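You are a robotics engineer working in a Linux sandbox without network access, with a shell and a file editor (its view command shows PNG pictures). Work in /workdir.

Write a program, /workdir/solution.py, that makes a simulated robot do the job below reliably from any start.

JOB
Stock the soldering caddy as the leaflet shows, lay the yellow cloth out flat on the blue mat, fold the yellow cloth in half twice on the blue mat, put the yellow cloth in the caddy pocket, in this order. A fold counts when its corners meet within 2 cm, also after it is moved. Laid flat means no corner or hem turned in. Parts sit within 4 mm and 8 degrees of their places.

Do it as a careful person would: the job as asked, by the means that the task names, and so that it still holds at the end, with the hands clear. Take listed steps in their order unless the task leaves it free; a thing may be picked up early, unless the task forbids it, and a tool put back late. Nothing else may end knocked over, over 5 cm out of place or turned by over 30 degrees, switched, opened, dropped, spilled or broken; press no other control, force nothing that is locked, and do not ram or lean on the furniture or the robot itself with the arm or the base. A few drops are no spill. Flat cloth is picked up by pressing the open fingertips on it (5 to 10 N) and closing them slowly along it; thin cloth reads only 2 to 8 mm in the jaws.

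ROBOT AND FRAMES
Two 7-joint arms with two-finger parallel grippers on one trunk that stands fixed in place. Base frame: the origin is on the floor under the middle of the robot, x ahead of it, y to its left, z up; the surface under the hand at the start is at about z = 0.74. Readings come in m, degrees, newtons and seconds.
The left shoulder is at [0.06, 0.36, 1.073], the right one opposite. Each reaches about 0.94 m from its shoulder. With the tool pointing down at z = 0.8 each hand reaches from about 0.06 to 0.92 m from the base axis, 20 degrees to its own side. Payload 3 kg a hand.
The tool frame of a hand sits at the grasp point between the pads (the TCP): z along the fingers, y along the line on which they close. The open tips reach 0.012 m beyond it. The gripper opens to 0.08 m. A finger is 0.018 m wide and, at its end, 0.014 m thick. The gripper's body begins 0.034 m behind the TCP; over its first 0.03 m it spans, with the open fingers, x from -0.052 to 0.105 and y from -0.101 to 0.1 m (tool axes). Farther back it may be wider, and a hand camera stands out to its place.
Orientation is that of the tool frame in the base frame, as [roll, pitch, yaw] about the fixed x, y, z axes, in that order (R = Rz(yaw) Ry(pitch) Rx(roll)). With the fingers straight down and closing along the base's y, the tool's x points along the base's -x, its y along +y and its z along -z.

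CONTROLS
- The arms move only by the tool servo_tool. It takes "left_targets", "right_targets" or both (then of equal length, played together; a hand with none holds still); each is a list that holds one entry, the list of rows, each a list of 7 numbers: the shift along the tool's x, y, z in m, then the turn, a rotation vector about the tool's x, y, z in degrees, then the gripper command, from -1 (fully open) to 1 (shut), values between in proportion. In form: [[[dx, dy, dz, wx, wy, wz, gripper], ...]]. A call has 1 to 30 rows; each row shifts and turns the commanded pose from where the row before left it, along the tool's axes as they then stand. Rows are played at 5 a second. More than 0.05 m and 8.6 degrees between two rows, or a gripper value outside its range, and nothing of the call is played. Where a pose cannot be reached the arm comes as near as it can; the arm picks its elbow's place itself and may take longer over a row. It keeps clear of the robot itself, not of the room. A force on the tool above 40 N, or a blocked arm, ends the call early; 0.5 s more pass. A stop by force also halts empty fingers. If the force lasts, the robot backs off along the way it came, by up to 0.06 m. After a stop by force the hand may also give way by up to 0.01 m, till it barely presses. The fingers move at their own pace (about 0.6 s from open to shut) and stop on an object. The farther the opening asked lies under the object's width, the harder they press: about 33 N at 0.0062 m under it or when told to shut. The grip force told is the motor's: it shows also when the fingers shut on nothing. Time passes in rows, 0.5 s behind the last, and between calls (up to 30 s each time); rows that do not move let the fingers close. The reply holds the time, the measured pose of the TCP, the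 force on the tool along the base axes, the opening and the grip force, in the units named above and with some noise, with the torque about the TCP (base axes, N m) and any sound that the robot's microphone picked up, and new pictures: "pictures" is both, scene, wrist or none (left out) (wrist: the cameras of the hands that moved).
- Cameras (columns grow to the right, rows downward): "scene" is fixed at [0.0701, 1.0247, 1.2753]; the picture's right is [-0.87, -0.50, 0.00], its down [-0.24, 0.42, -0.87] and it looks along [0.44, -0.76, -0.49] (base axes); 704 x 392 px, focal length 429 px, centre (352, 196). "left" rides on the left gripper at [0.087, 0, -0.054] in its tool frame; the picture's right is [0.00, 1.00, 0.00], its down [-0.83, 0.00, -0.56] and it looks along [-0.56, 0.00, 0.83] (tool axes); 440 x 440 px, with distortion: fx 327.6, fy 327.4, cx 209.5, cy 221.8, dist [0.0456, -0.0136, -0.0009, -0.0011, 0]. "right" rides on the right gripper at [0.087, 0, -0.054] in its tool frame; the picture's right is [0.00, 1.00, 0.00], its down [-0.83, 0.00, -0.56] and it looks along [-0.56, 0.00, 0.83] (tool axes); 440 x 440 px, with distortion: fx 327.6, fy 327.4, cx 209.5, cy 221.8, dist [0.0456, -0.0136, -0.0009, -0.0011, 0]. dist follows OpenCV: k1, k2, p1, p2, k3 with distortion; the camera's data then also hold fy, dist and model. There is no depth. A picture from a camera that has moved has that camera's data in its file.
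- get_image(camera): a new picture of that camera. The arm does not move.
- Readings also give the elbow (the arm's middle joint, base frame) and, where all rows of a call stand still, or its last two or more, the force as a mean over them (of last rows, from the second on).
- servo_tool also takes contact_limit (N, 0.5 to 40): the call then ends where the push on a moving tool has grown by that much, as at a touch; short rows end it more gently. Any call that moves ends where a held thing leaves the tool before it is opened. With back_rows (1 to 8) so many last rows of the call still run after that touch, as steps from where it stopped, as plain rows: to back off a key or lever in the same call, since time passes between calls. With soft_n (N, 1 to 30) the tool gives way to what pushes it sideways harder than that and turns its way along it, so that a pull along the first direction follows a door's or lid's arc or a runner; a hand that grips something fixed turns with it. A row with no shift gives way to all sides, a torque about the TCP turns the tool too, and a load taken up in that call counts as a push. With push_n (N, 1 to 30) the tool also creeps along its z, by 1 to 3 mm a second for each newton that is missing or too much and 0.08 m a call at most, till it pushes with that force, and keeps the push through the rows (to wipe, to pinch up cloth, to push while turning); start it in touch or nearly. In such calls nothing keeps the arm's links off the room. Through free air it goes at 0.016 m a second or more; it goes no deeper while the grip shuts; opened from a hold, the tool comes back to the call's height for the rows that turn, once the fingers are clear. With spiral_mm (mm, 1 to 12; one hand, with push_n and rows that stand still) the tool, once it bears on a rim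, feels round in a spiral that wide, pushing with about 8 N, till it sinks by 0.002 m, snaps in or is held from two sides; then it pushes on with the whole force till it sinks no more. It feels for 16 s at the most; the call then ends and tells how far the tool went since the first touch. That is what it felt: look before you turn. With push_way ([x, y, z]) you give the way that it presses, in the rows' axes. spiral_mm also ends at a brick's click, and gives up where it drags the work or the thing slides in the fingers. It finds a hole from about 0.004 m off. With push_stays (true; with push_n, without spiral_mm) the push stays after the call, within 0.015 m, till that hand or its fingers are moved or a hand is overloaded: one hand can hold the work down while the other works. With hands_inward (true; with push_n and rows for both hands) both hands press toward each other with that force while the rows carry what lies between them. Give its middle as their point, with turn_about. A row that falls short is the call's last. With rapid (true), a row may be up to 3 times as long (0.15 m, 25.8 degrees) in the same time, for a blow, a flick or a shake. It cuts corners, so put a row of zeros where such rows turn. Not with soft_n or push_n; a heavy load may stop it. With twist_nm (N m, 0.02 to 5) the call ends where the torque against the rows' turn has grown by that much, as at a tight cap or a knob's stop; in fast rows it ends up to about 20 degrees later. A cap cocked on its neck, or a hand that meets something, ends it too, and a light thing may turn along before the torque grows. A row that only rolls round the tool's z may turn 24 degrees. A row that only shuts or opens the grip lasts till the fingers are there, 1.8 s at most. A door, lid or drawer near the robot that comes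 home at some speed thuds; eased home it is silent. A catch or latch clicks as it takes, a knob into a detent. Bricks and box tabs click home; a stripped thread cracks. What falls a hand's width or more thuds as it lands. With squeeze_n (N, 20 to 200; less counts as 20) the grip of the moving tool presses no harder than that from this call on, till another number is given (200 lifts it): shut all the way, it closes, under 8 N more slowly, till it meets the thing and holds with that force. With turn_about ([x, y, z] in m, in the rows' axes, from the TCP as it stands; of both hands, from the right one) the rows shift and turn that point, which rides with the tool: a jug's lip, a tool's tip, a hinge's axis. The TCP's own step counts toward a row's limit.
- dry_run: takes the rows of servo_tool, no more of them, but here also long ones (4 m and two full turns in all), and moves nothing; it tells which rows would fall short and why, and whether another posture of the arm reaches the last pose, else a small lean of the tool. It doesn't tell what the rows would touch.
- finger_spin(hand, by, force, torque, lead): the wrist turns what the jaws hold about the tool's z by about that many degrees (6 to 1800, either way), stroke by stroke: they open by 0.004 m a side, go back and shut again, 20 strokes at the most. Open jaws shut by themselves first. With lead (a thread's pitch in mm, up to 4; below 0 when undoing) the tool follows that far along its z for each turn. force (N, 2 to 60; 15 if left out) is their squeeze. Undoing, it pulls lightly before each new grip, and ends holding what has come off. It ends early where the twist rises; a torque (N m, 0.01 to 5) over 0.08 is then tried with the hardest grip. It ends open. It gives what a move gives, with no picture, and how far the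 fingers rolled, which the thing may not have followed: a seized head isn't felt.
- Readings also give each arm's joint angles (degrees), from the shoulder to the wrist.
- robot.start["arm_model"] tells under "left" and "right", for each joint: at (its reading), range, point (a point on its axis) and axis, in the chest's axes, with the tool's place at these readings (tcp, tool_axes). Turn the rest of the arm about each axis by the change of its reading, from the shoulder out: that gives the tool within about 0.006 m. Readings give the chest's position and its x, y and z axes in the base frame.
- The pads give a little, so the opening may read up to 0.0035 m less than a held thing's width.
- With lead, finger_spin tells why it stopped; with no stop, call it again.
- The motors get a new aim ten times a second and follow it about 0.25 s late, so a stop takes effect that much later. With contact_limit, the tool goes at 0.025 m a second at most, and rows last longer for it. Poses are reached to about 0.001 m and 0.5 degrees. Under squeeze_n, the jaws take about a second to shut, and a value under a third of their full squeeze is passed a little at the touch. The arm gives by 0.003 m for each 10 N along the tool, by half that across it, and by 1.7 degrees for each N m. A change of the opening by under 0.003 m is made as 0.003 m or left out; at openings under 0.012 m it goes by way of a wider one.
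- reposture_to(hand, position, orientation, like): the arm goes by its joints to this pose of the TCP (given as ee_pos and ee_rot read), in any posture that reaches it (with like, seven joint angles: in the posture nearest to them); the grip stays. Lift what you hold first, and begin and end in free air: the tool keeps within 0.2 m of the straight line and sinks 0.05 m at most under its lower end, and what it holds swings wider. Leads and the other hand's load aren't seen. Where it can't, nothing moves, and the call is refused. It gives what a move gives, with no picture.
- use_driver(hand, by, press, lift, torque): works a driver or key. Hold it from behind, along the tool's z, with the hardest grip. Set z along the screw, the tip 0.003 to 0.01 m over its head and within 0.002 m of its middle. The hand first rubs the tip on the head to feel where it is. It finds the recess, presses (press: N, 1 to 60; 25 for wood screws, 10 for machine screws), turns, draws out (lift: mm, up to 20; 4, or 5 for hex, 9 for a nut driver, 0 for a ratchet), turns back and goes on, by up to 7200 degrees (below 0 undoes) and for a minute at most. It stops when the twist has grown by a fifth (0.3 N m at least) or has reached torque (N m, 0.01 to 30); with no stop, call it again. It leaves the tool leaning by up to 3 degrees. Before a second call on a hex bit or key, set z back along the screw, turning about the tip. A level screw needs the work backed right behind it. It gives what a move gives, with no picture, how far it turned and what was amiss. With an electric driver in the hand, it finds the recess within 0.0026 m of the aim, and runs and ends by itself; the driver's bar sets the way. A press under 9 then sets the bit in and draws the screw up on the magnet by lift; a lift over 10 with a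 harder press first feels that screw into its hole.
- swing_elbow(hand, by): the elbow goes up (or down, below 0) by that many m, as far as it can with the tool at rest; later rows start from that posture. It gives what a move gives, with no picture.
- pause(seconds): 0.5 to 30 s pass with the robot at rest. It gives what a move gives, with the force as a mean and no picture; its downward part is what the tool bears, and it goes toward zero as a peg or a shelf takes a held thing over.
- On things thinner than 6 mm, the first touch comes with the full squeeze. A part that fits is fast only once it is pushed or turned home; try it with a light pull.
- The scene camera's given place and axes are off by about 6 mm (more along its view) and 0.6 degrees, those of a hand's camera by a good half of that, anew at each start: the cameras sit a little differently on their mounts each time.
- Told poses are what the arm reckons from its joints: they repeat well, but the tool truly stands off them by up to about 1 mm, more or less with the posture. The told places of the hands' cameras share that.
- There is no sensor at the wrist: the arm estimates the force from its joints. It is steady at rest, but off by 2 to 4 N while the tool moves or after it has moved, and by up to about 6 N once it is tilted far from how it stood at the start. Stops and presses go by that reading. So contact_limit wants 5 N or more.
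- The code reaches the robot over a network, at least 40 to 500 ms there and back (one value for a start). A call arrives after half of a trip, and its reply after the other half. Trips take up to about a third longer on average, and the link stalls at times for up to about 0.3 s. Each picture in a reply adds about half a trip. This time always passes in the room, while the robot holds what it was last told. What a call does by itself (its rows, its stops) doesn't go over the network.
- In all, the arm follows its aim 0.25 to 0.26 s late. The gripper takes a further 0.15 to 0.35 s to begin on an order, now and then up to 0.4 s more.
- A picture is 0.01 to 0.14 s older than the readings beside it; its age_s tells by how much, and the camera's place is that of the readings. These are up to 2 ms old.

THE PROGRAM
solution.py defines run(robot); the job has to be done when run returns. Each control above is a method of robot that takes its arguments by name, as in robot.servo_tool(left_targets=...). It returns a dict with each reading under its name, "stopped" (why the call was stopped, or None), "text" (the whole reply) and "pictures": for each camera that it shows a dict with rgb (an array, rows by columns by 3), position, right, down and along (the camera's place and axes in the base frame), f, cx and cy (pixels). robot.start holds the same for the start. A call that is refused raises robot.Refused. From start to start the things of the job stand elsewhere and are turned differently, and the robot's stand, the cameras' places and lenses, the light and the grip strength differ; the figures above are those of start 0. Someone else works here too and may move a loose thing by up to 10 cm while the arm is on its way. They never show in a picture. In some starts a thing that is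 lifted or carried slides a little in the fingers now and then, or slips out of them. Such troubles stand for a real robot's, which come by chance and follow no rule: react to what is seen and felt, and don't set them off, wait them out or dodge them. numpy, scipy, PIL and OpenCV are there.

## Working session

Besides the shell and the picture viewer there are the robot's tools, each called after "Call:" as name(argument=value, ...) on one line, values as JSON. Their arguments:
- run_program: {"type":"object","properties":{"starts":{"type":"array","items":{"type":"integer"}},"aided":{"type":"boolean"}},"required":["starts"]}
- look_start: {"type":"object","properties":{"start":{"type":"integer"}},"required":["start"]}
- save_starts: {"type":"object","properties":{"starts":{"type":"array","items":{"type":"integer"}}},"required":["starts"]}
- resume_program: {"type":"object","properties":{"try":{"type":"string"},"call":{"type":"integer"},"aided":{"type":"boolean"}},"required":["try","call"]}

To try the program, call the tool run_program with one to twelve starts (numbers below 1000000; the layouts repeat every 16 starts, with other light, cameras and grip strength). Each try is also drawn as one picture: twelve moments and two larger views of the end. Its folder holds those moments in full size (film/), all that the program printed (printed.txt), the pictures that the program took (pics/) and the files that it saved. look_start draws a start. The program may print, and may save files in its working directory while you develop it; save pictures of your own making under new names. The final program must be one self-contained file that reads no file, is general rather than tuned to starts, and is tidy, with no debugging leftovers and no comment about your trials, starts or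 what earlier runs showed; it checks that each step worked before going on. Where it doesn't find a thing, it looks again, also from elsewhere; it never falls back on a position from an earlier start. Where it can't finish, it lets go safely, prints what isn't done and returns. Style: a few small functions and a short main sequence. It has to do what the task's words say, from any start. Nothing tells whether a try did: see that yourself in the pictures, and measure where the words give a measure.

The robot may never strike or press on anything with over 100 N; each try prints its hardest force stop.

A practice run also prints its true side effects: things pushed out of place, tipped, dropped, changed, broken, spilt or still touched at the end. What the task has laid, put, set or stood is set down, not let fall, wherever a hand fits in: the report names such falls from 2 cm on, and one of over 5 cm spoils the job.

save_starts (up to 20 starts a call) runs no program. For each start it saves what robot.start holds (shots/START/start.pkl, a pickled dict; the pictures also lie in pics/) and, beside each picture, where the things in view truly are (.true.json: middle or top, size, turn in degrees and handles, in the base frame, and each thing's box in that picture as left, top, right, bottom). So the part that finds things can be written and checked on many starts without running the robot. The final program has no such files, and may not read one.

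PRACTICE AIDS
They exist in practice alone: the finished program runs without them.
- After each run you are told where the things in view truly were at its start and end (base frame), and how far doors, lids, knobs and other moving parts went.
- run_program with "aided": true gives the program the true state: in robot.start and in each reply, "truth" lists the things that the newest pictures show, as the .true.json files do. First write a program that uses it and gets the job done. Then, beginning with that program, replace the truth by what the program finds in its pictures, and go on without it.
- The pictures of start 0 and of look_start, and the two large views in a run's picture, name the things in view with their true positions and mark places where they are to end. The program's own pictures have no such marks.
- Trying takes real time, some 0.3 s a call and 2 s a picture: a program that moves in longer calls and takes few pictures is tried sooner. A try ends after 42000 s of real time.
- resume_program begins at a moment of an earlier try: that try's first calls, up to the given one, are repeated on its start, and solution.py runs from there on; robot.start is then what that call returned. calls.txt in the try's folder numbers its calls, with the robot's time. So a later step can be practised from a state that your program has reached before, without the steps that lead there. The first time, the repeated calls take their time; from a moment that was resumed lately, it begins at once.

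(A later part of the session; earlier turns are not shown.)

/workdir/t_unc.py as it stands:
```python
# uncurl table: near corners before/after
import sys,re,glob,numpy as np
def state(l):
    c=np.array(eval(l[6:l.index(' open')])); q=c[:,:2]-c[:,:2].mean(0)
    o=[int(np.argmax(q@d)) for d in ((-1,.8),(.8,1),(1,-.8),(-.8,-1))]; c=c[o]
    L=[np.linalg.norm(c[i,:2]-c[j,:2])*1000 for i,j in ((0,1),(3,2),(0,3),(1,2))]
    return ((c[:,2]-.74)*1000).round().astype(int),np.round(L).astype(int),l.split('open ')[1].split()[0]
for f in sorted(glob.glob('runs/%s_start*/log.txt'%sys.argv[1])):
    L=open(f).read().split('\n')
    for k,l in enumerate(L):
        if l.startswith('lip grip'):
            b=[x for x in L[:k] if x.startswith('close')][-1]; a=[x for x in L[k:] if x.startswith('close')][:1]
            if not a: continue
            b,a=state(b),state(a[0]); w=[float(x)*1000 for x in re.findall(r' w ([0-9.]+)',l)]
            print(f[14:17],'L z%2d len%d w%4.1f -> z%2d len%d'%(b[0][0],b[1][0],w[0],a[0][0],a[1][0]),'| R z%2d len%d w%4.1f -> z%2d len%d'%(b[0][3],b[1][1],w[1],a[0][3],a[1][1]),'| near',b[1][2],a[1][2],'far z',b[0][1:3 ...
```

```bash
cd /workdir && ./lc.sh 044 720 721 722 724 726 728 | cut -c1-420
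```

```text
== 720
0.32
0.32 P0.9 short w3.3/5.0 T120-264 F
0.46 P0.7 !left w4.0/2.3 T158-175 F
0.69 P2.3 short w3.0/3.3 T156-167 ended ended ended F
0.73 P2.5 !left w11.6/8.3 T182-196 F
0.93 z37,14,1,9 s215 [a0.93 290,287 m39 d31] [a0.93 290,287 m39 d31] P3.1 w4.0/3.0 T242-251 F
0.97 z1,1,15,1 s276 [a0.96 286,290 m6 d5] >0.97 z1,1,15,1 s276 [a0.97 290,291 m8 d5] [a0.97 290,291 m8 d5] >0.99 z1,1,2,1 s276 rm45 [a0.98 291,290 m10 d6] P4.5 w3.0/11.6 T273-282 F
0.99 z12,9,1,13 s276 [a0.98 289,294 m9 d6] >0.99 z12,9,1,13 s276 [a0.99 293,295 m9 d6]~ >0.99 z12,13,1,13 s281 [a1.00 294,295 m4 d2] [a1.00 294,295 m4 d2] >1.0 z9,13,1,5 s284 rm59 [a1.01 296,295 m3 d2]
   AIM off [3,-1.6] len [285,297] z [9,13,5,1] w 0.044 open 1.0 short w3.0/3.0 T261-263 ONCE gaps [4,14,292,295,295,298] z [15,1,4,7] folded? [2.7,1.9,1.8,1.3] missing [2,3,1,1] 1.008 lacks7 lacks4 lacks0 w3.6/2.3 T110-119 TWICE gaps [4,15,16,18,18,20] z [18,2,1,1] folded? [4.9,-0.3,3,-1.1] missing [6,5,2,5] 1.009 regrip w3.6/9.6 stack gaps [5,16,17,17,19,21] z [18,1,1,1] POCKET gaps [9,11,15,16,19,24] z [29,16,15,15
== 721
0.28
0.28 SWr w4.3
0.43 P1.8 w1.6/4.3 T183-283 F
0.38 SWr w2.7 short
0.31 P0.5 w2.3/4.3 T167-238 F
0.59 P1.9 w2.3/3.5 T166-175 F
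0.75 P2.7 !left w2.3/2.7 T197-215 F
0.91 z2,14,29,23 s238 [a0.90 286,278 m17 d18] >0.91 z2,14,29,23 s238 [a0.92 288,279 m17 d18]~~ >0.93 z2,17,5,23 s272 [a0.94 288,282 m10 d9]~ >0.94 z2,16,5,23 s272 [a0.94 288,282 m9 d8] [a0.94 288,282 m9 d8] >0.95 z1,16,5,9 s277 rm54 [a0.95 291,282 m11 d9] P4.0 w3.1/2.7 T278-282 F
0.95 z16,1,2,1 s272 [a0.94 281,293 m11 d9] >0.95 z16,1,2,1 s272 [a0.96 284,294 m12 d10]~ >0.96 z11,1,2,1 s272 [a0.97 286,293 m7 d5] [a0.97 286,293 m7 d5] >0.98 z2,1,2,1 s273 rm-6 [a0.98 292,293 m13 d9] P4.8 short !left w9.4/2.3 T269-278 F
0.98 z1,18,2,18 s285 [a0.98 291,293 m7 d5] >0.98 z1,18,2,18 s285 [a0.99 293,294 m5 d4] [a0.99 293,294 m5 d4] >1.0 z1,19,5,9 s282 rm46 [a1.00 296,292 m5 d4]
   AIM off [-1.5,5.3] len [295,282] z [1,9,5,19] w 0.044 open 1.0 w2.7/2.7 T257-263 ONCE gaps [7,10,294,294,297,298] z [3,1,10,10] folded? [4,2.2,4,0.6] missing [3,3,1,1] 1.014 lacks6 lacks0 w5.1/2.0 T114-123 TWICE gaps [8,8,12,31,38,39] z [7,8,11,15] folded? [5,5.5,4.8,2] missing [5,8,5,10] 1.032 w8.6/3.1 stack gaps [7,9,10,31,36,37] z [4,7,11,14] POCKET gaps [12,17,18,19,25,34] z [22,30,15,29] folded? [7.6,15,5.4,5
0.27 FETCH w2.0
0.57 P2.2 w2.7/3.5 T186-242 F
0.84 [a0.85 288,269 m32 d32] [a0.85 288,269 m32 d32] P3.1 w3.1/3.5 T194-208 F short
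0.96 z3,6,1,18 s265 [a0.96 292,287 m11 d11] >0.96 z3,6,1,18 s265 [a0.96 292,288 m9 d11]~~ >0.98 z1,8,1,19 s276 [a0.99 294,291 m9 d6] [a0.99 294,291 m9 d6] short short >0.98 z1,7,1,14 s283 rm45 [a0.99 293,294 m9 d6]
   AIM off [0.5,-2.8] len [290,283] z [7,1,1,14] w 0.044 open 0.98 w2.7/2.7 T260-263 ONCE gaps [3,18,290,292,294,297] z [5,5,6,21] folded? [3.4,0.3,3.4,1.2] missing [3,4,1,1] 1.008 lacks4 lacks0 !force w5.9/2.0 T117-125 TWICE gaps [5,9,34,38,39,43] z [4,4,1,1] folded? [6.7,6.5,16.4,12.5] missing [7,4,10,13] 1.111
0.29 SWr w3.1 short
0.32 P1.6 w3.9/4.3 T183-185 F
0.36 P1.8 short w3.1/3.9 ended T182-200 ended F ended
== 722
0.29
0.29 SWr w2.8 short
0.44 P1.0 w7.2/3.6 T195-222 F
0.67 P3.4 !force w2.8/3.6 T273-283 F
0.97 z1,4,14,1 s274 [a0.96 288,290 m12 d8] >0.97 z1,4,14,1 s274 [a0.96 289,290 m11 d7]~ >0.97 z1,4,12,1 s275 [a0.97 290,290 m7 d6] [a0.97 290,290 m7 d6] >0.97 z1,4,9,1 s275 rm-2 [a0.96 290,291 m15 d10] P4.9 !left w2.8/10.0 T271-280 F
0.99 z3,11,1,12 s288 [a0.99 290,296 m6 d3] >0.99 z3,11,1,12 s288 [a1.00 294,296 m10 d7]~ >0.99 z3,11,1,12 s288 [a1.00 293,296 m10 d7]~ >1.0 z3,11,1,12 s288 [a1.00 293,296 m12 d8] [a1.00 293,296 m12 d8] >1.0 z3,11,1,8 s288 rm51 [a1.01 296,296 m12 d8] P4.7 w3.2/3.6 T272-281 F
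0.99 z1,1,1,1 s269 [a0.97 290,292 m10 d6] >0.99 z1,1,1,1 s269 [a0.98 292,293 m8 d7] [a0.98 292,293 m8 d7] >0.98 z1,1,5,1 s270 rm45 [a0.97 292,293 m16 d17] P4.7 w3.2/3.2 T272-281 F short
0.98 z12,15,10,14 s278 [a0.98 290,295 m7 d9] >0.98 z12,15,10,14 s278 [a0.99 291,296 m6 d4] [a0.99 291,296 m6 d4] >0.99 z7,15,10,5 s281 rm61 [a1.00 295,296 m7 d5]
   AIM off [2.5,7] len [292,281] z [10,5,15,7] w 0.044 open 0.99 !force w2.8/2.8 T259-261 ONCE gaps [7,15,294,294,297,297] z [16,1,1,8] folded? [4.2,1.4,3.2,2] missing [2,3,1,0] 1.01 lacks3 lacks0 !force regrip w1.6/2.4 FAILED
0.48 SWrtop w2.0 short
0.44 P0.9 !left w8.0/3.6 T155-162 F
0.59 P1.5 w3.2/2.4 T201-245 F
0.44 P1.9 w5.6/3.2 T205-211 F
0.54 SWr w3.2 short
0.58 P1.1 short w2.4/3.2 T186-207 F
0.59 P2.1 w2.4/2.8 T162-241 F
0.89 z9,9,10,10 s266 [a0.91 286,277 m26 d20] >0.89 z9,9,10,10 s266 [a0.90 284,278 m27 d20] short~~ >0.93 z4,8,9,9 s278 [a0.94 285,286 m9 d10] [a0.94 285,286 m9 d10] >0.94 z4,8,10,10 s278 rm46 [a0.95 282,291 m10 d9] P3.7 w2.4/3.6 T269-284 F short
0.97 z1,1,2,1 s271 [a0.96 288,293 m11 d10] >0.97 z1,1,2,1 s271 [a0.97 287,294 m14 d9]~ >0.98 z5,1,4,1 s265 [a0.98 290,296 m23 d17]~ >0.98 z6,1,4,1 s260 [a0.97 291,295 m32 d23] [a0.97 291,295 m32 d23] P4.8 short w3.2/2.8 T275-280 F
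0.98 z7,14,14,13 s280 [a0.99 292,295 m10 d10] >0.98 z7,14,14,13 s280 [a0.99 293,296 m12 d13]~~ >0.99 z6,14,6,7 s286 [a1.00 293,296 m11 d9]~ >0.99 z6,14,6,7 s286 [a1.00 293,296 m12 d9] [a1.00 293,296 m12 d9] !left >0.99 z7,10,4,7 s287 rm46 [a0.99 293,295 m18 d13] P5.0 w7.2/3.2 T277-281 F
0.96 z1,1,6,5 s277 [a0.96 287,292 m6 d6] >0.96 z1,1,6,5 s277 [a0.96 286,293 m7 d5] [a0.96 286,293 m7 d5] >0.96 z1,1,8,7 s279 rm6 [a0.96 286,291 m10 d7]
   AIM off [2.9,4.2] len [279,282] z [1,1,7,8] w 0.044 open 0.96 w2.8/2.8 T251-256 ONCE gaps [26,27,293,293,296,298] z [1,3,1,5] folded? [3.3,13.6,2.3,10.4] missing [4,7,1,1] 1.081
== 724
0.32
0.32 P0.3 w3.6/4.0 T163-283 kept F
0.52 P2.1 w3.6/3.6 T236-239 F
0.83 P3.1 w2.4/8.0 T241-258 F
0.98 z14,1,11,5 s277 [a0.98 293,292 m16 d12] >0.98 z14,1,11,5 s277 [a0.98 295,293 m17 d13]~ >0.99 z13,1,5,5 s282 [a0.99 296,294 m14 d10]~ >0.99 z13,1,5,5 s283 [a0.99 295,294 m15 d10] [a0.99 295,294 m15 d10] >0.99 z2,2,5,5 s284 rm4 [a0.99 294,294 m15 d10] P3.3 short w2.8/2.8 T212-209 F
0.96 z1,1,4,1 s276 [a0.95 291,287 m16 d19] >0.96 z1,1,4,1 s276 [a0.96 292,288 m16 d15]~ >0.99 z1,1,6,7 s279 [a0.98 292,295 m9 d15] [a0.98 292,295 m9 d15] >0.98 z1,1,26,1 s266 rm-1 [a0.98 293,292 m10 d11]
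   AIM off [-3.3,-3.4] len [285,266] z [1,1,26,1] w 0.044 open 0.98 w2.4/2.0 T250-246 short ONCE gaps [2,13,288,289,291,292] z [2,13,20,2] folded? [2.5,2.3,-1.8,2.2] missing [2,6,2,3] 0.997 lacks7 lacks1 regrip w2.4/2.0 FAILED
0.46 SWrtop w2.4 short
0.39 P1.9 w4.0/8.4 T150-217 F
0.83 P2.4 w2.8/2.4 T197-203 ended F ended ended ended ended
0.82 P2.9 w3.2/3.2 T183-258 F
0.95 z7,1,5,1 s264 [a0.95 288,288 m16 d13] >0.95 z7,1,5,1 s264 [a0.95 290,289 m16 d13]~~ short >0.98 z2,1,6,1 s271 [a0.98 291,294 m13 d14]~~ short >0.97 z1,1,7,1 s262 [a0.97 291,291 m15 d10] [a0.97 291,291 m15 d10] short >0.98 z2,1,6,1 s269 rm-11 [a0.98 294,293 m15 d12] P4.7 !force w2.4/2.4 T267-280 F
0.99 z12,9,16,16 s265 [a0.98 291,295 m17 d11] >0.99 z12,9,16,16 s265 [a0.99 294,295 m17 d12]~~ >1.0 z12,18,16,15 s277 [a1.00 294,295 m7 d6] [a1.00 294,295 m7 d6] >1.0 z12,18,3,7 s282 rm-2 [a1.01 297,296 m8 d5]
   AIM off [5.6,4] len [283,289] z [3,18,12,7] w 0.044 open 1.0 w2.8/2.4 T258-264 short ONCE gaps [11,28,277,278,297,299] z [1,1,11,11] folded? [4.8,4.3,-2.6,1.1] missing [3,4,4,1] 1.005 lacks7 lacks1 w4.4/2.0 T114-114 TWICE gaps [13,14,18,18,25,28] z [8,3,16,1] folded? [3,3.9,2.1,-1.7] missing [9,7,2,8] 1.005 w3.2/3.2 stack gaps [13,19,19,21,25,34] z [8,3,18,1] POCKET gaps [14,18,21,26,27,28] z [25,19,29,15] folded?
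== 726
0.24
0.24 SWr w3.4
0.35 P0.4 !left regrip w0.0/3.1 FAILED
0.33 P0.1 !left w1.6/3.4 T257-281 F
0.62 P0.9 w2.5/3.1 T290-296 N
0.63 P0.6 w3.1/3.2 T224-279 N
0.53 SWr w2.5
0.58 SWr w3.4
0.51 P2.0 !left w2.9/3.8 T179-200 F
0.57 P1.2 w2.7/3.1 T149-172 F
0.73 P1.9 !left w10.3/2.7 T186-214 F
0.96 z1,17,5,21 s271 [a0.96 288,291 m15 d11] >0.96 z1,17,5,21 s271 [a0.97 289,291 m13 d9]~ >0.97 z1,17,7,20 s271 [a0.97 289,295 m17 d12]~ >0.97 z1,17,7,20 s271 [a0.98 290,295 m17 d12] [a0.98 290,295 m17 d12] P4.4 w2.7/2.5 T259-263 F
0.98 z12,1,5,1 s280 [a0.98 290,293 m18 d12] >0.98 z12,1,5,1 s280 [a0.98 292,294 m17 d11]~~ >0.99 z13,1,5,1 s281 [a0.99 292,293 m12 d8]~~ >0.99 z13,1,5,1 s280 [a0.99 292,293 m12 d8] [a0.99 292,293 m12 d8] >1.0 z7,2,5,1 s284 rm41 [a1.00 295,293 m9 d8] P4.0 w2.9/2.3 T263-268 F
0.95 z1,14,1,17 s260 [a0.94 281,291 m14 d10] >0.95 z1,14,1,17 s260 [a0.94 282,293 m14 d12]~~ >0.97 z1,3,8,18 s268 [a0.97 285,294 m7 d5] [a0.97 285,294 m7 d5] >0.98 z1,3,3,10 s277 rm46 [a0.97 288,293 m7 d9]
   AIM off [7.8,-0.7] len [278,293] z [3,3,10,1] w 0.044 open 0.98 regrip w2.9/2.7 T258-260 ONCE gaps [6,12,284,287,292,296] z [7,10,11,12] folded? [3.1,3.4,-0.2,1.6] missing [4,2,1,1] 1.005 lacks3 lacks0 w4.5/2.2 T116-125 TWICE gaps [11,15,18,20,25,27] z [1,11,15,1] folded? [4.4,0.2,5.2,-0.3] missing [4,10,2,8] 1.005 w4.9/5.2 stack gaps [6,18,19,20,21,26] z [1,12,16,1] POCKET gaps [10,14,15,16,16,21] z [15,25,29,15]
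== 728
0.25
0.25 SWr w3.6
0.39 P1.2 w3.0/2.7 T208-255 F
0.49 P2.0 short regrip w2.4/3.3 T229-237 F
0.86 z5,1,4,1 s233 [a0.86 291,264 m25 d18] >0.86 z5,1,4,1 s233 [a0.87 290,266 m22 d17]~~ >0.91 z6,1,3,2 s230 [a0.92 292,272 m19 d13]~~ >0.91 z5,1,2,2 s225 [a0.91 293,270 m21 d15] [a0.91 293,270 m21 d15] P1.5 w3.3/3.9 T206-229 F
0.79 P2.8 w3.0/2.1 T211-213 F
0.98 z6,1,11,8 s274 [a0.97 291,291 m17 d11] >0.98 z6,1,11,8 s274 [a0.98 295,291 m16 d11]~~ >0.99 z6,1,12,2 s272 [a0.99 292,294 m13 d8]~~ short >0.99 z6,1,11,1 s276 [a0.99 293,294 m14 d9] [a0.99 293,294 m14 d9] short >1.0 z6,1,3,1 s279 rm13 [a1.00 296,294 m15 d10] P0.7 w2.1/1.8 T174-174 N
0.87 z5,1,1,10 s189 [a0.86 291,262 m45 d35] [a0.86 291,262 m45 d35] P0.4 w4.2/2.7 T145-162 N
0.88 z2,1,3,9 s216 [a0.87 286,275 m48 d34] [a0.87 286,275 m48 d34] P1.8 short !force FAILED
0.88 z2,1,3,9 s216 [a0.87 285,275 m48 d33] [a0.87 285,275 m48 d33] P0.8 w2.4/4.2 T211-228 F short
0.76 P2.7 w2.4/2.7 T217-226 F
0.98 z7,1,9,8 s277 [a0.96 286,292 m12 d10] >0.98 z7,1,9,8 s277 [a0.98 292,292 m13 d11]~ >0.98 z8,1,8,1 s280 [a0.99 292,294 m16 d11]~ >0.98 z8,1,8,1 s280 [a0.99 292,295 m16 d11] [a0.99 292,295 m16 d11] SWr w3.0
0.59 P1.1 w2.1/2.4 T194-210 ended ended F ended ended ended
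0.73 P3.2 w3.6/2.4 T259-266 F
0.97 z5,1,12,7 s281 [a0.96 281,295 m12 d8] >0.97 z5,1,12,7 s281 [a0.98 287,295 m13 d10]~ >0.98 z6,1,11,5 s283 [a0.98 288,296 m13 d10]~ >0.98 z6,1,11,4 s284 [a0.98 289,295 m13 d10] [a0.98 289,295 m13 d10] >0.99 z6,1,1,5 s282 rm9 [a0.99 292,295 m14 d10] P3.2 w3.3/3.3 T226-227 F
0.96 z11,12,3,13 s257 [a0.95 286,294 m17 d16] >0.96 z11,12,3,13 s257 [a0.97 291,295 m20 d19]~~ >0.99 z10,20,3,2 s278 [a1.00 292,296 m9 d8] [a1.00 292,296 m9 d8] short >1.0 z1,12,3,3 s288 rm-3 [a1.00 294,295 m6 d4]
   AIM off [5.1,-1.5] len [289,294] z [1,3,3,12] w 0.044 open 1.0 w2.1/2.1 T258-251 kept ONCE gaps [13,16,285,289,296,301] z [15,13,1,9] folded? [6.1,1.7,-1.1,1.9] missing [5,1,2,2] 1.004 lacks5 lacks0 w4.8/5.7 T113-122 short TWICE gaps [9,10,11,14,21,22] z [14,1,1,9] folded? [3.8,11.2,4.6,1.1] missing [4,2,11,7] 1.047
0.27 SWrtop w2.4
0.37 P1.3 w3.0/3.9 T207-211 F
```

```bash
cd /workdir && ./lc.sh 044 729 731 732 733 734 735 | cut -c1-420; python3 t_unc.py 044
```

```text
== 729
0.26
0.26 SWr w3.6
0.35 P1.8 w10.1/4.2 T191-214 F short
0.67 P1.1 w2.3/1.8 T205-279 F
0.7 P2.6 w3.9/2.6 T200-210 F
0.94 z12,1,1,12 s245 [a0.93 284,290 m17 d16] >0.94 z12,1,1,12 s245 [a0.95 290,290 m17 d16]~~ >0.94 z12,1,1,9 s248 [a0.95 289,289 m14 d12]~~ >0.93 z12,1,1,8 s248 [a0.94 287,289 m14 d11] [a0.94 287,289 m14 d11] >0.95 z6,1,1,7 s248 rm27 [a0.96 292,290 m15 d13] P3.2 w4.2/3.4 T229-244 F
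0.97 z1,19,17,1 s256 [a0.95 287,291 m14 d10] >0.97 z1,19,17,1 s256 [a0.97 290,292 m11 d9]~~ short >0.98 z1,21,13,1 s277 [a0.97 290,292 m7 d4] [a0.97 290,292 m7 d4] short >0.96 z1,14,1,1 s278 rm32 [a0.96 286,291 m8 d6]
   AIM off [0.5,-2] len [278,291] z [1,1,14,1] w 0.044 open 0.96 w3.1/2.6 T252-254 ONCE gaps [14,17,292,294,295,297] z [4,17,1,4] folded? [2.1,-0.2,-0.7,0.7] missing [3,8,6,1] 0.98 lacks7 lacks7 lacks7 w2.1/3.9 FAILED
0.45 SWrtop regrip w3.1
0.39 P0.9 w2.9/3.9 ended T208-280 F
0.44 P1.0 w2.9/2.6 T194-227 F
0.5 P-0.1 !force w2.9/2.3 T253-267 N
0.53 P2.1 short w1.8/3.4 T147-153 F
0.68 P2.6 w2.9/2.3 T141-143 ended F ended short
0.72 P1.7 w9.4/2.9 T199-220 F short
0.77 P2.3 w3.1/8.3 T166-170 F
0.81 P3.1 w2.3/3.9 T204-210 F
0.84 P2.3 w3.6/8.6 T190-196 F
0.95 z1,1,11,16 s248 [a0.95 286,293 m16 d14] >0.95 z1,1,11,16 s248 [a0.96 289,293 m20 d18]~x >0.95 z1,1,11,16 s248 [a0.96 289,294 m20 d18]~x >0.95 z1,1,11,16 s248 [a0.96 289,293 m20 d18] [a0.96 289,293 m20 d18] SWr w2.6
0.46 P0.9 w2.6/2.9 T145-166 F
0.7 P2.2 w2.6/3.6 T211-222 F
0.95 z1,11,12,21 s275 [a0.95 285,289 m10 d14] >0.95 z1,11,12,21 s275 [a0.96 291,289 m11 d12]~~ >0.93 z2,11,9,17 s273 [a0.93 284,287 m9 d6] [a0.93 284,287 m9 d6] P3.7 w3.4/3.4 T267-280 F
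0.98 z3,13,1,1 s273 [a0.96 288,294 m12 d8] >0.98 z3,13,1,1 s273 [a0.97 289,295 m10 d8]~ >0.98 z2,13,1,1 s277 [a0.98 290,293 m7 d7] [a0.98 290,293 m7 d7] short >0.98 z1,13,1,1 s277 rm34 [a0.97 290,292 m8 d8]
   AIM off [0.4,-5.7] len [277,278] z [1,13,1,1] w 0.044 open 0.98 w2.1/2.3 T253-253 ONCE gaps [13,18,280,283,295,298] z [13,1,7,2] folded? [0.5,3.2,0.4,-0.4] missing [4,4,2,0] 1.0 lacks-2 w6.2/2.1 T118-128 TWICE gaps [14,18,20,27,34,39] z [17,4,1,3] folded? [3.9,19.3,4,7.2] missing [5,5,18,7] 1.078
== 731
0.2
0.2 SWr w3.6
0.41 P1.7 w3.1/3.9 T183-250 F
0.88 z11,10,1,1 s252 [a0.89 289,278 m43 d33] [a0.89 289,278 m43 d33] P2.9 short w2.8/2.8 T139-136 F
0.71 P1.9 w2.8/3.9 T181-189 F
0.69 SWr w2.5 short
0.35 P0.8 w2.8/2.5 T206-258 F
0.41 P1.2 short w4.5/2.8 T187-194 F
0.44 P1.3 w4.2/2.8 T189-215 F
0.46 P1.7 !force w2.8/2.8 T238-251 F
0.97 z8,12,15,10 s281 [a0.97 292,291 m7 d7] >0.97 z8,12,15,10 s281 [a0.98 293,292 m7 d5] [a0.98 293,292 m7 d5] >0.98 z8,13,5,3 s280 rm43 [a0.99 295,293 m9 d9]
   AIM off [-1.7,2.8] len [280,291] z [8,3,13,5] w 0.044 open 0.98 !force !left w2.8/3.1 T259-263 ONCE gaps [10,17,289,290,293,295] z [1,1,17,11] folded? [5,2.2,0.5,2.7] missing [4,6,1,0] 1.008 short lacks-2 !force w4.5/2.2 T120-128 TWICE gaps [12,14,15,16,23,24] z [8,12,1,18] folded? [4.8,1.6,4,1.5] missing [5,5,3,8] 1.024 w4.5/7.8 stack gaps [11,11,14,16,21,23] z [6,11,1,16] POCKET gaps [8,12,14,17,19,20] z [25,27,
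== 732
0.29
0.29 SWr w3.2
0.4 P1.4 w8.0/3.5 T174-215 F
0.32 SWr w3.5
0.33 P0.5 w4.6/3.2 T158-238 F
0.72 P4.1 !left w3.8/10.9 T269-285 F
1.0 z5,13,11,1 s291 [a0.98 291,294 m5 d3] >1.0 z5,13,11,1 s291 [a1.00 294,295 m5 d3] [a1.00 294,295 m5 d3] >1.0 z5,6,4,1 s292 rm10 [a1.00 295,295 m4 d2]
   AIM off [-1.8,-0] len [298,293] z [4,1,6,5] w 0.044 open 1.0 !left w3.2/2.8 T253-271 ONCE gaps [8,12,288,294,295,301] z [1,11,6,2] folded? [5.9,0.7,4.1,1.4] missing [4,2,2,3] 1.012 lacks-1 w4.9/2.1 T119-128 short TWICE gaps [8,11,16,17,21,22] z [2,1,8,3] folded? [4,2.2,3.1,-1.1] missing [6,8,6,5] 1.006 w6.6/4.6 stack gaps [8,12,12,18,22,23] z [2,1,8,3] POCKET gaps [10,11,13,17,19,25] z [17,15,22,21] folded? [11.4,
== 733
0.27
0.27 SWr !left w5.0
0.34 P1.0 w4.3/4.0 T156-216 F
0.83 P3.1 short w11.5/8.3 T258-282 F
1.0 z4,6,6,3 s291 [a0.99 291,294 m4 d2] >1.0 z4,6,6,3 s291 [a1.00 294,295 m3 d2] [a1.00 294,295 m3 d2] >1.0 z4,4,1,3 s292 rm39 [a1.01 296,296 m4 d2]
   AIM off [-0.5,-0.3] len [296,293] z [4,4,3,1] w 0.044 open 1.0 w2.9/2.9 T258-274 ONCE gaps [6,6,291,293,295,296] z [1,6,13,8] folded? [5.1,1.4,4.3,2.1] missing [3,3,1,0] 1.02 lacks5 lacks0 w4.0/2.2 T115-124 TWICE gaps [7,12,14,17,17,20] z [5,12,1,4] folded? [6.1,2.9,5.7,1.4] missing [5,2,3,4] 1.042 short w7.6/3.6 stack gaps [7,11,15,17,17,23] z [4,12,1,3] POCKET gaps [6,13,13,16,21,24] z [18,24,15,17] folded? [13.
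0.27 FETCH w2.2
0.33 P1.0 w2.5/4.0 T220-280 F
0.59 P2.2 short w3.6/1.8 ended ended ended ended ended ended T178-199 F
0.7 P2.3 !left w2.5/7.6 T168-175 F
0.75 P2.6 !left w2.5/10.8 T132-134 F
0.68 P2.2 w3.6/2.9 T155-228 F
0.94 z1,3,1,1 s245 [a0.94 286,291 m30 d20] >0.94 z1,3,1,1 s245 [a0.95 287,292 m28 d20]~ >0.96 z1,1,1,1 s247 [a0.97 291,294 m25 d17]~~ >0.95 z1,2,1,1 s252 [a0.97 291,293 m28 d19] [a0.97 291,293 m28 d19] P4.6 !left w2.5/2.9 T270-280 F
0.96 z14,25,9,14 s259 [a0.97 289,294 m26 d18] >0.96 z14,25,9,14 s259 [a0.99 293,295 m26 d18]~ >0.97 z14,25,8,14 s280 [a1.00 293,296 m3 d6] [a1.00 293,296 m3 d6] >0.99 z11,26,9,10 s283 rm26 [a1.01 295,295 m4 d3]
   AIM off [0.2,5.2] len [288,283] z [9,10,26,11] w 0.044 open 0.99 w2.9/2.9 T256-255 short ONCE gaps [12,15,294,294,297,297] z [12,1,1,16] folded? [4.6,0.9,0.2,4.7] missing [4,2,1,2] 1.01 lacks1 w5.8/2.2 T120-129 TWICE gaps [17,20,23,24,24,34] z [1,17,18,29] folded? [6,-2,5.8,-0.7] missing [4,4,2,5] 1.018 w6.1/6.5 stack gaps [17,21,21,22,24,32] z [1,16,17,30] POCKET gaps [14,17,18,19,23,29] z [15,28,28,41] folded? [
0.27 FETCH w2.2
0.37 P1.3 short w4.0/2.9 T135-139 F
0.61 P1.7 w2.2/4.0 !left T161-208 F
0.41 P1.6 w4.0/6.5 T137-276 F
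0.48 SWr w3.6
0.44 P0.9 w2.9/3.2 T164-179 F
0.47 P1.9 w4.0/4.7 ended ended T142-146 ended ended F
0.49 P0.5 w3.2/2.9 T165-168 N
== 734
0.25
0.25 SWr w6.5 short
0.37 P0.8 w11.4/4.5 T169-177 F
0.86 z1,3,1,1 s195 [a0.85 285,282 m61 d43] [a0.85 285,282 m61 d43] P4.2 short w4.0/3.7 T261-280 F
0.98 z1,1,12,13 s285 [a0.97 290,293 m7 d5] >0.98 z1,1,12,13 s285 [a0.98 292,293 m4 d3] [a0.98 292,293 m4 d3] >1.0 z1,1,1,7 s291 rm49 [a0.99 294,293 m4 d3]
   AIM off [1,1] len [292,297] z [1,7,1,1] w 0.044 open 1.0 !left w2.9/2.9 T255-255 ONCE gaps [3,7,296,297,298,299] z [2,3,5,9] folded? [1.5,2.4,-0.1,2.4] missing [3,4,1,1] 1.002 lacks1 w3.4/2.5 T119-128 TWICE gaps [7,12,15,16,16,18] z [6,4,1,9] folded? [3.6,-0.8,7,0.2] missing [6,2,1,6] 1.023 w6.1/3.4 stack gaps [6,11,14,14,14,21] z [4,3,1,10] POCKET gaps [6,11,11,12,17,18] z [20,18,15,25] folded? [6.4,8,5.8,4.2] mi
== 735
0.31
0.31 SWr w3.7
0.37 P0.6 short !left w3.0/2.0 T236-249 F
0.44 SWltop w2.0
0.2 SWl w2.5 short
0.28 SWr w3.2 short
0.38 P1.1 w4.0/3.5 T184-248 F
0.96 z1,4,8,27 s263 [a0.95 287,288 m8 d11] >0.96 z1,4,8,27 s263 [a0.96 289,288 m8 d13]~ short short >0.97 z1,4,8,27 s272 [a0.97 289,289 m6 d13] [a0.97 289,289 m6 d13] >0.97 z1,5,8,19 s278 rm-4 [a0.97 292,291 m8 d8]
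   AIM off [-3.1,-2.4] len [278,285] z [1,5,19,8] w 0.044 open 0.97 w2.7/2.5 T250-251 ONCE gaps [10,21,282,291,291,301] z [1,1,1,20] folded? [2.8,3.7,0.5,-0.8] missing [6,10,2,1] 0.996 lacks5 lacks0 w5.5/2.0 T114-124 TWICE gaps [7,9,15,33,38,40] z [6,1,1,8] folded? [3.7,4.1,4.5,-0.7] missing [5,7,2,5] 1.022 w6.3/6.5 stack gaps [7,8,13,33,39,40] z [4,1,1,10] POCKET gaps [7,9,10,12,15,16] z [23,20,21,16] folded? [5.7,7
720 L z 1 len280 w 0.0 -> z 1 len280 | R z15 len288 w 2.0 -> z 2 len296 | near 276 277 far z [1 1] open 0.97 0.99
720 L z12 len281 w 2.0 -> z 9 len285 | R z13 len295 w 2.0 -> z 5 len297 | near 289 294 far z [13  1] open 0.99 1.0
721 L z23 len272 w 2.0 -> z 9 len286 | R z 5 len277 w 0.0 -> z 5 len277 | near 277 284 far z [ 2 16] open 0.94 0.95
721 L z11 len291 w 2.0 -> z 2 len294 | R z 1 len272 w 2.3 -> z 1 len273 | near 285 291 far z [1 2] open 0.96 0.98
721 L z18 len289 w 2.0 -> z 9 len295 | R z 2 len287 w 2.3 -> z 5 len282 | near 285 291 far z [ 1 18] open 0.98 1.0
721 L z 1 len290 w 0.0 -> z 1 len290 | R z19 len285 w 1.6 -> z14 len283 | near 276 288 far z [8 1] open 0.98 0.98
722 L z12 len289 w 1.6 -> z 9 len291 | R z 4 len289 w 2.4 -> z 4 len281 | near 276 275 far z [1 1] open 0.97 0.97
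722 L z12 len289 w 1.6 -> z 8 len290 | R z 3 len289 w 0.0 -> z 3 len289 | near 291 291 far z [ 1 11] open 1.0 1.0
722 L z 1 len295 w 2.0 -> z 5 len290 | R z 1 len287 w 2.4 -> z 1 len278 | near 269 270 far z [1 1] open 0.99 0.98
722 L z14 len284 w 1.6 -> z 5 len292 | R z12 len278 w 1.6 -> z 7 len281 | near 293 296 far z [10 15] open 0.98 0.99
722 L z 8 len287 w 1.2 -> z 8 len287 | R z 9 len279 w10.4 -> z10 len285 | near 281 279 far z [4 9] open 0.93 0.94
722 L z14 len286 w 5.6 -> z10 len293 | R z 6 len294 w 4.8 -> z 4 len287 | near 291 291 far z [6 7] open 0.99 0.99
722 L z 1 len290 w 2.0 -> z 1 len279 | R z 5 len283 w 2.4 -> z 7 len282 | near 277 282 far z [1 6] open 0.96 0.96
724 L z13 len289 w 1.6 -> z 2 len294 | R z 1 len283 w 0.0 -> z 2 len284 | near 287 286 far z [5 5] open 0.99 0.99
724 L z 7 len291 w 2.0 -> z 1 len285 | R z 6 len280 w 1.2 -> z26 len266 | near 287 281 far z [1 1] open 0.99 0.98
724 L z 1 len271 w 1.2 -> z 1 len272 | R z 1 len266 w 2.0 -> z 2 len276 | near 263 269 far z [7 1] open 0.97 0.98
724 L z16 len277 w 1.6 -> z 3 len284 | R z15 len281 w 1.6 -> z 7 len289 | near 287 295 far z [18 12] open 1.0 1.0
726 L z 1 len282 w 1.4 -> z 2 len288 | R z13 len281 w 1.8 -> z 7 len290 | near 283 284 far z [5 1] open 0.99 1.0
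726 L z 8 len282 w 2.3 -> z 3 len278 | R z18 len281 w 1.6 -> z10 len293 | near 269 283 far z [3 1] open 0.97 0.98
728 L z 1 len285 w 1.5 -> z 1 len288 | R z11 len276 w 1.8 -> z 3 len282 | near 286 285 far z [6 1] open 0.99 1.0
728 L z 4 len285 w 2.4 -> z 5 len288 | R z11 len288 w 1.8 -> z 1 len292 | near 284 283 far z [6 1] open 0.98 0.99
728 L z10 len287 w 1.8 -> z 1 len289 | R z20 len278 w 1.8 -> z12 len294 | near 290 295 far z [2 3] open 0.99 1.0
729 L z 8 len284 w 1.8 -> z 7 len290 | R z12 len267 w 1.8 -> z 6 len272 | near 289 294 far z [1 1] open 0.93 0.95
729 L z13 len291 w 2.1 -> z 1 len278 | R z21 len283 w 1.8 -> z14 len291 | near 277 286 far z [1 1] open 0.98 0.96
729 L z 2 len285 w 1.6 -> z 1 len277 | R z 1 len280 w 0.0 -> z 1 len279 | near 278 278 far z [13  1] open 0.98 0.98
731 L z10 len289 w 2.5 -> z 3 len280 | R z15 len281 w 1.7 -> z 5 len291 | near 289 291 far z [ 8 12] open 0.97 0.98
732 L z11 len294 w 1.8 -> z 4 len298 | R z13 len291 w 1.8 -> z 6 len294 | near 292 293 far z [1 5] open 1.0 1.0
733 L z 6 len296 w 1.8 -> z 4 len296 | R z 6 len292 w 1.8 -> z 1 len293 | near 291 293 far z [4 3] open 1.0 1.0
733 L z14 len286 w 1.8 -> z10 len288 | R z14 len280 w 1.8 -> z11 len283 | near 290 293 far z [ 8 25] open 0.97 0.99
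734 L z13 len285 w 1.8 -> z 7 len292 | R z12 len292 w 1.8 -> z 1 len297 | near 292 293 far z [1 1] open 0.98 1.0
735 L z 1 len294 w 2.2 -> z 1 len278 | R z27 len283 w 1.8 -> z19 len285 | near 272 284 far z [4 8] open 0.97 0.97
```

```bash
cd /workdir && cat t_track2.py; python3 t_track2.py 044 720 721 724 726 728 729 731 732 733 734 735; python3 t_track2.py 043 705 707 715
```

```text
# layers through fold 2 and the pocket, relative to the inner layers. t_track2.py RUN starts
import sys,re,numpy as np
def P(l): return np.c_[np.array(eval(re.search(r' xy (\[\[.*?\]\])',l)[1])),eval(re.search(r' z (\[.*?\])',l)[1])].astype(float)
for s in sys.argv[2:]:
    L=open('runs/%s_start%s/log.txt'%(sys.argv[1],s)).read().split('\n'); flat=None; on=False
    for l in L:
        if l.startswith('close'):
            c=np.array(eval(l[6:l.index(' open')]))
            if float(l.split('open ')[1].split()[0])>.85: flat=(c-[0,0,.74])*1000; on=False
        if l.startswith('ONCE'):
            q=flat-flat.mean(0); o=[int(np.argmax(q[:,:2]@d)) for d in ((-1,.8),(.8,1),(1,-.8),(-.8,-1))]; on=True; print(s,flat[o,2].round().astype(int))
        elif on and l.startswith(('hanging','draped','pull gaps','comb','regrip gaps','TWICE','POCKET','stack gaps','down','carried')):
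            c=P(l)[o]; h=0
            if not l.startswith(('POCKET','down','carried','comb')): h=np.radians(float([k for k in L if k.startswith('  place')][-1].split('] ')[1].split()[0]))
            A=np.array([[np.cos(h),-np.sin(h)],[np.sin(h),np.cos(h)]]); q=np.c_[(c[:,:2]-c[1:3,:2].mean(0))@A,c[:,2]-(c[1:3,2].mean() if l.startswith(('hang','carr','pull')) else 0)].round().astype(int)
            print('   %-8s'%l.split()[0],*[k+str(q[:,i].tolist()).replace(', ',',').ljust(18) for i,k in enumerate('uvz')])
720 [ 9 13  1  5]
   hanging  u[32,8,-8,-24]      v[-5,-1,1,-12]      z[14,4,-4,8]       
   draped   u[-6,1,-1,-13]      v[-7,-2,2,-9]       z[17,2,1,1]        
   TWICE    u[-6,1,-1,-13]      v[-7,-2,2,-9]       z[18,2,1,1]        
   stack    u[-1,1,-1,-13]      v[-6,-2,2,-9]       z[18,1,1,1]        
   carried  u[26,10,-10,-16]    v[-22,-4,4,-8]      z[6,4,-4,4]        
   down     u[-1,0,0,-11]       v[-14,-4,4,-5]      z[29,16,15,15]     
   POCKET   u[-1,0,0,-11]       v[-14,-4,4,-6]      z[29,16,15,15]     
721 [ 9  1 19  5]
   hanging  u[18,3,-3,-25]      v[-10,-7,7,5]       z[6,2,-2,8]        
   draped   u[5,4,-4,-34]       v[-3,-2,2,-4]       z[17,9,8,10]       
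   TWICE    u[5,4,-4,-34]       v[-3,-2,2,-3]       z[15,7,8,11]       
   stack    u[2,3,-3,-34]       v[-3,-1,1,-3]       z[14,4,7,11]       
   carried  u[10,0,0,-12]       v[-29,-5,5,5]       z[12,2,-2,4]       
   down     u[-3,1,-1,-9]       v[-22,-4,4,8]       z[28,23,30,16]     
   POCKET   u[-2,2,-2,-8]       v[-21,-4,4,9]       z[29,22,30,15]     
721 [ 1  7  1 14]
   hanging  u[35,5,-5,-44]      v[4,9,-9,-15]       z[8,-3,3,15]       
   draped   u[3,6,-6,-14]       v[17,20,-20,-14]    z[5,4,1,1]         
   TWICE    u[4,6,-6,-12]       v[16,20,-20,-14]    z[4,4,1,1]         
724 [ 1  1  1 26]
724 [ 3 18 12  7]
   hanging  u[34,0,0,-9]        v[-8,-7,7,0]        z[-2,6,-6,4]       
   draped   u[5,0,0,-14]        v[-18,-6,6,-4]      z[16,3,7,1]        
   TWICE    u[5,0,0,-14]        v[-17,-6,6,-4]      z[16,3,8,1]        
   stack    u[6,-1,1,-18]       v[-16,-6,6,0]       z[18,3,8,1]        
   carried  u[30,-2,2,-11]      v[-16,-10,10,3]     z[-1,7,-7,-2]      
   down     u[12,-6,6,0]        v[-14,-12,12,5]     z[29,19,25,15]     
   POCKET   u[12,-6,6,0]        v[-14,-12,12,5]     z[29,19,25,15]     
726 [ 3  3  1 10]
   hanging  u[31,13,-13,-17]    v[-15,2,-2,-15]     z[4,2,-2,8]        
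   draped   u[4,1,-1,-6]        v[-16,-5,5,-21]     z[15,11,1,1]       
   TWICE    u[4,1,-1,-6]        v[-15,-5,5,-21]     z[15,11,1,1]       
   stack    u[-3,2,-2,-10]      v[-7,-7,7,-18]      z[16,12,1,1]       
   carried  u[16,12,-12,-12]    v[-5,-2,2,-8]       z[13,1,-1,-1]      
   down     u[-12,-2,2,-10]     v[-3,-6,6,2]        z[29,25,15,15]     
   POCKET   u[-11,-2,2,-11]     v[-3,-6,6,2]        z[29,25,15,15]     
728 [ 1  3  3 12]
   hanging  u[21,10,-10,-20]    v[9,-1,1,-2]        z[2,4,-4,4]        
   draped   u[7,0,0,-8]         v[13,6,-6,-1]       z[15,9,2,1]        
   TWICE    u[5,-2,2,-6]        v[12,6,-6,0]        z[14,9,1,1]        
729 [ 1  1  1 14]
729 [ 1 13  1  1]
   hanging  u[25,16,-16,-4]     v[12,2,-2,-13]      z[0,-4,4,12]       
   draped   u[0,3,-3,-21]       v[12,8,-8,-16]      z[18,4,1,3]        
   TWICE    u[1,3,-3,-21]       v[13,8,-8,-16]      z[17,4,1,3]        
731 [ 3  8 13  5]
   hanging  u[11,0,0,-19]       v[-15,3,-3,-18]     z[4,-2,2,-2]       
   draped   u[6,5,-5,-4]        v[-15,6,-6,-3]      z[18,8,12,1]       
   TWICE    u[6,5,-5,-5]        v[-14,6,-6,-1]      z[18,8,12,1]       
   stack    u[1,5,-5,-7]        v[-14,6,-6,-1]      z[16,6,11,1]       
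   carried  u[14,0,0,-14]       v[-14,0,0,-12]      z[12,-2,2,-6]      
   down     u[-12,4,-4,-7]      v[-13,-1,1,1]       z[26,25,27,15]     
   POCKET   u[-11,4,-4,-6]      v[-14,-1,1,0]       z[27,25,27,15]     
732 [4 1 5 6]
   hanging  u[15,14,-14,-21]    v[-11,-1,1,-19]     z[4,-2,2,6]        
   draped   u[3,4,-4,-10]       v[-10,-3,3,-18]     z[9,3,2,1]         
   TWICE    u[3,5,-5,-10]       v[-9,-3,3,-18]      z[8,3,2,1]         
   stack    u[-1,5,-5,-13]      v[-6,-3,3,-17]      z[8,3,2,1]         
   carried  u[10,14,-14,-20]    v[-16,-4,4,-6]      z[26,0,0,3]        
   down     u[-16,2,-2,-8]      v[-18,-4,4,-4]      z[22,20,17,15]     
   POCKET   u[-10,2,-2,-8]      v[-20,-4,4,-4]      z[22,21,17,15]     
733 [4 4 3 1]
   hanging  u[23,13,-13,-14]    v[-9,7,-7,-7]       z[9,-1,1,8]        
   draped   u[-4,2,-2,-15]      v[-11,3,-3,-6]      z[12,5,4,1]        
   TWICE    u[-4,2,-2,-15]      v[-11,3,-3,-6]      z[12,5,4,1]        
   stack    u[-7,3,-3,-19]      v[-7,2,-2,-3]       z[12,4,3,1]        
   carried  u[24,14,-14,-26]    v[1,3,-3,-2]        z[17,-1,1,10]      
   down     u[-13,2,-2,-22]     v[0,2,-2,4]         z[25,18,17,15]     
   POCKET   u[-13,2,-2,-22]     v[0,2,-2,4]         z[24,18,17,15]     
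733 [10  9 26 11]
   hanging  u[12,0,0,-33]       v[-5,4,-4,-5]       z[4,-2,2,6]        
   draped   u[11,10,-10,-1]     v[-7,6,-6,9]        z[29,18,17,1]      
   TWICE    u[10,11,-11,0]      v[-7,5,-5,8]        z[29,18,17,1]      
   stack    u[4,11,-11,-3]      v[-4,5,-5,8]        z[30,17,16,1]      
   carried  u[13,-1,1,-38]      v[2,6,-6,6]         z[10,-6,6,0]       
   down     u[-4,6,-6,-6]       v[0,6,-6,14]        z[41,28,28,15]     
   POCKET   u[-4,6,-6,-6]       v[0,6,-6,14]        z[41,28,28,15]     
734 [7 1 1 1]
   hanging  u[26,16,-16,-6]     v[-17,2,-2,-15]     z[4,-2,2,4]        
   draped   u[3,3,-3,-11]       v[-15,1,-1,-9]      z[10,6,4,1]        
   TWICE    u[2,3,-3,-11]       v[-14,1,-1,-9]      z[9,6,4,1]         
   stack    u[-4,3,-3,-15]      v[-10,1,-1,-9]      z[10,4,3,1]        
   carried  u[17,15,-15,-16]    v[-10,2,-2,-18]     z[10,0,0,-5]       
   down     u[-6,0,0,-1]        v[-12,3,-3,-14]     z[25,20,18,15]     
   POCKET   u[-6,0,0,-2]        v[-12,3,-3,-14]     z[25,20,18,15]     
735 [ 1  5  8 19]
   hanging  u[20,1,-1,-36]      v[-10,0,0,-9]       z[8,0,0,14]        
   draped   u[0,2,-2,-30]       v[-12,-3,3,-24]     z[6,1,1,8]         
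   TWICE    u[1,2,-2,-29]       v[-11,-3,3,-25]     z[6,1,1,8]         
   stack    u[0,2,-2,-29]       v[-9,-3,3,-25]      z[4,1,1,10]        
   carried  u[10,0,0,-20]       v[-9,-2,2,-16]      z[12,2,-2,12]      
   down     u[-2,0,0,-8]        v[-12,-4,4,-10]     z[23,21,21,16]     
   POCKET   u[-2,0,0,-8]        v[-12,-4,4,-10]     z[23,20,21,16]     
705 [ 4  1  1 10]
   hanging  u[13,13,-13,-25]    v[-4,-7,7,-3]       z[5,0,0,6]         
   draped   u[-1,2,-2,-12]      v[-1,-1,1,-1]       z[12,12,1,1]       
   TWICE    u[-1,2,-2,-12]      v[-1,-1,1,-1]       z[12,12,1,1]       
   stack    u[-2,3,-3,-14]      v[5,-1,1,-1]        z[12,12,1,1]       
   carried  u[21,13,-13,-26]    v[-6,-8,8,0]        z[10,1,-1,-1]      
   comb     u[2,5,-5,-7]        v[-2,-3,3,-1]       z[38,34,23,23]     
   down     u[0,2,-2,-4]        v[-1,-3,3,0]        z[26,26,16,15]     
   POCKET   u[0,2,-2,-5]        v[-1,-3,3,-1]       z[26,26,16,15]     
707 [14  6  1  6]
   hanging  u[24,8,-8,-11]      v[-12,3,-3,-11]     z[10,1,-1,4]       
   draped   u[-3,1,-1,-11]      v[-11,2,-2,-6]      z[21,6,4,1]        
   TWICE    u[-3,1,-1,-11]      v[-11,2,-2,-6]      z[20,6,3,1]        
   stack    u[-7,1,-1,-15]      v[-7,1,-1,-4]       z[21,4,2,1]        
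   carried  u[25,6,-6,-12]      v[2,2,-2,-6]        z[18,0,0,0]        
   comb     u[-14,0,0,-4]       v[0,2,-2,-6]        z[50,39,38,35]     
   down     u[-13,0,0,-6]       v[-2,2,-2,-4]       z[35,19,17,15]     
   POCKET   u[-12,0,0,-6]       v[-2,2,-2,-4]       z[35,19,17,15]     
715 [1 7 2 6]
715 [ 1 10  1  7]
   hanging  u[13,5,-5,-15]      v[-3,4,-4,2]        z[4,-4,4,2]        
   draped   u[-5,1,-1,-12]      v[-1,2,-2,5]        z[10,5,1,6]        
   TWICE    u[-5,1,-1,-13]      v[-1,2,-2,5]        z[10,5,1,6]        
   stack    u[-6,3,-3,-14]      v[0,0,0,7]          z[13,5,1,3]        
   carried  u[14,4,-4,-14]      v[2,0,0,2]          z[14,-2,2,0]       
   comb     u[-3,4,-4,-5]       v[2,0,0,4]          z[34,19,18,20]     
   down     u[-10,2,-2,-8]      v[2,0,0,6]          z[27,20,15,17]     
   POCKET   u[-10,2,-2,-8]      v[0,0,0,6]          z[27,20,15,17]     
```

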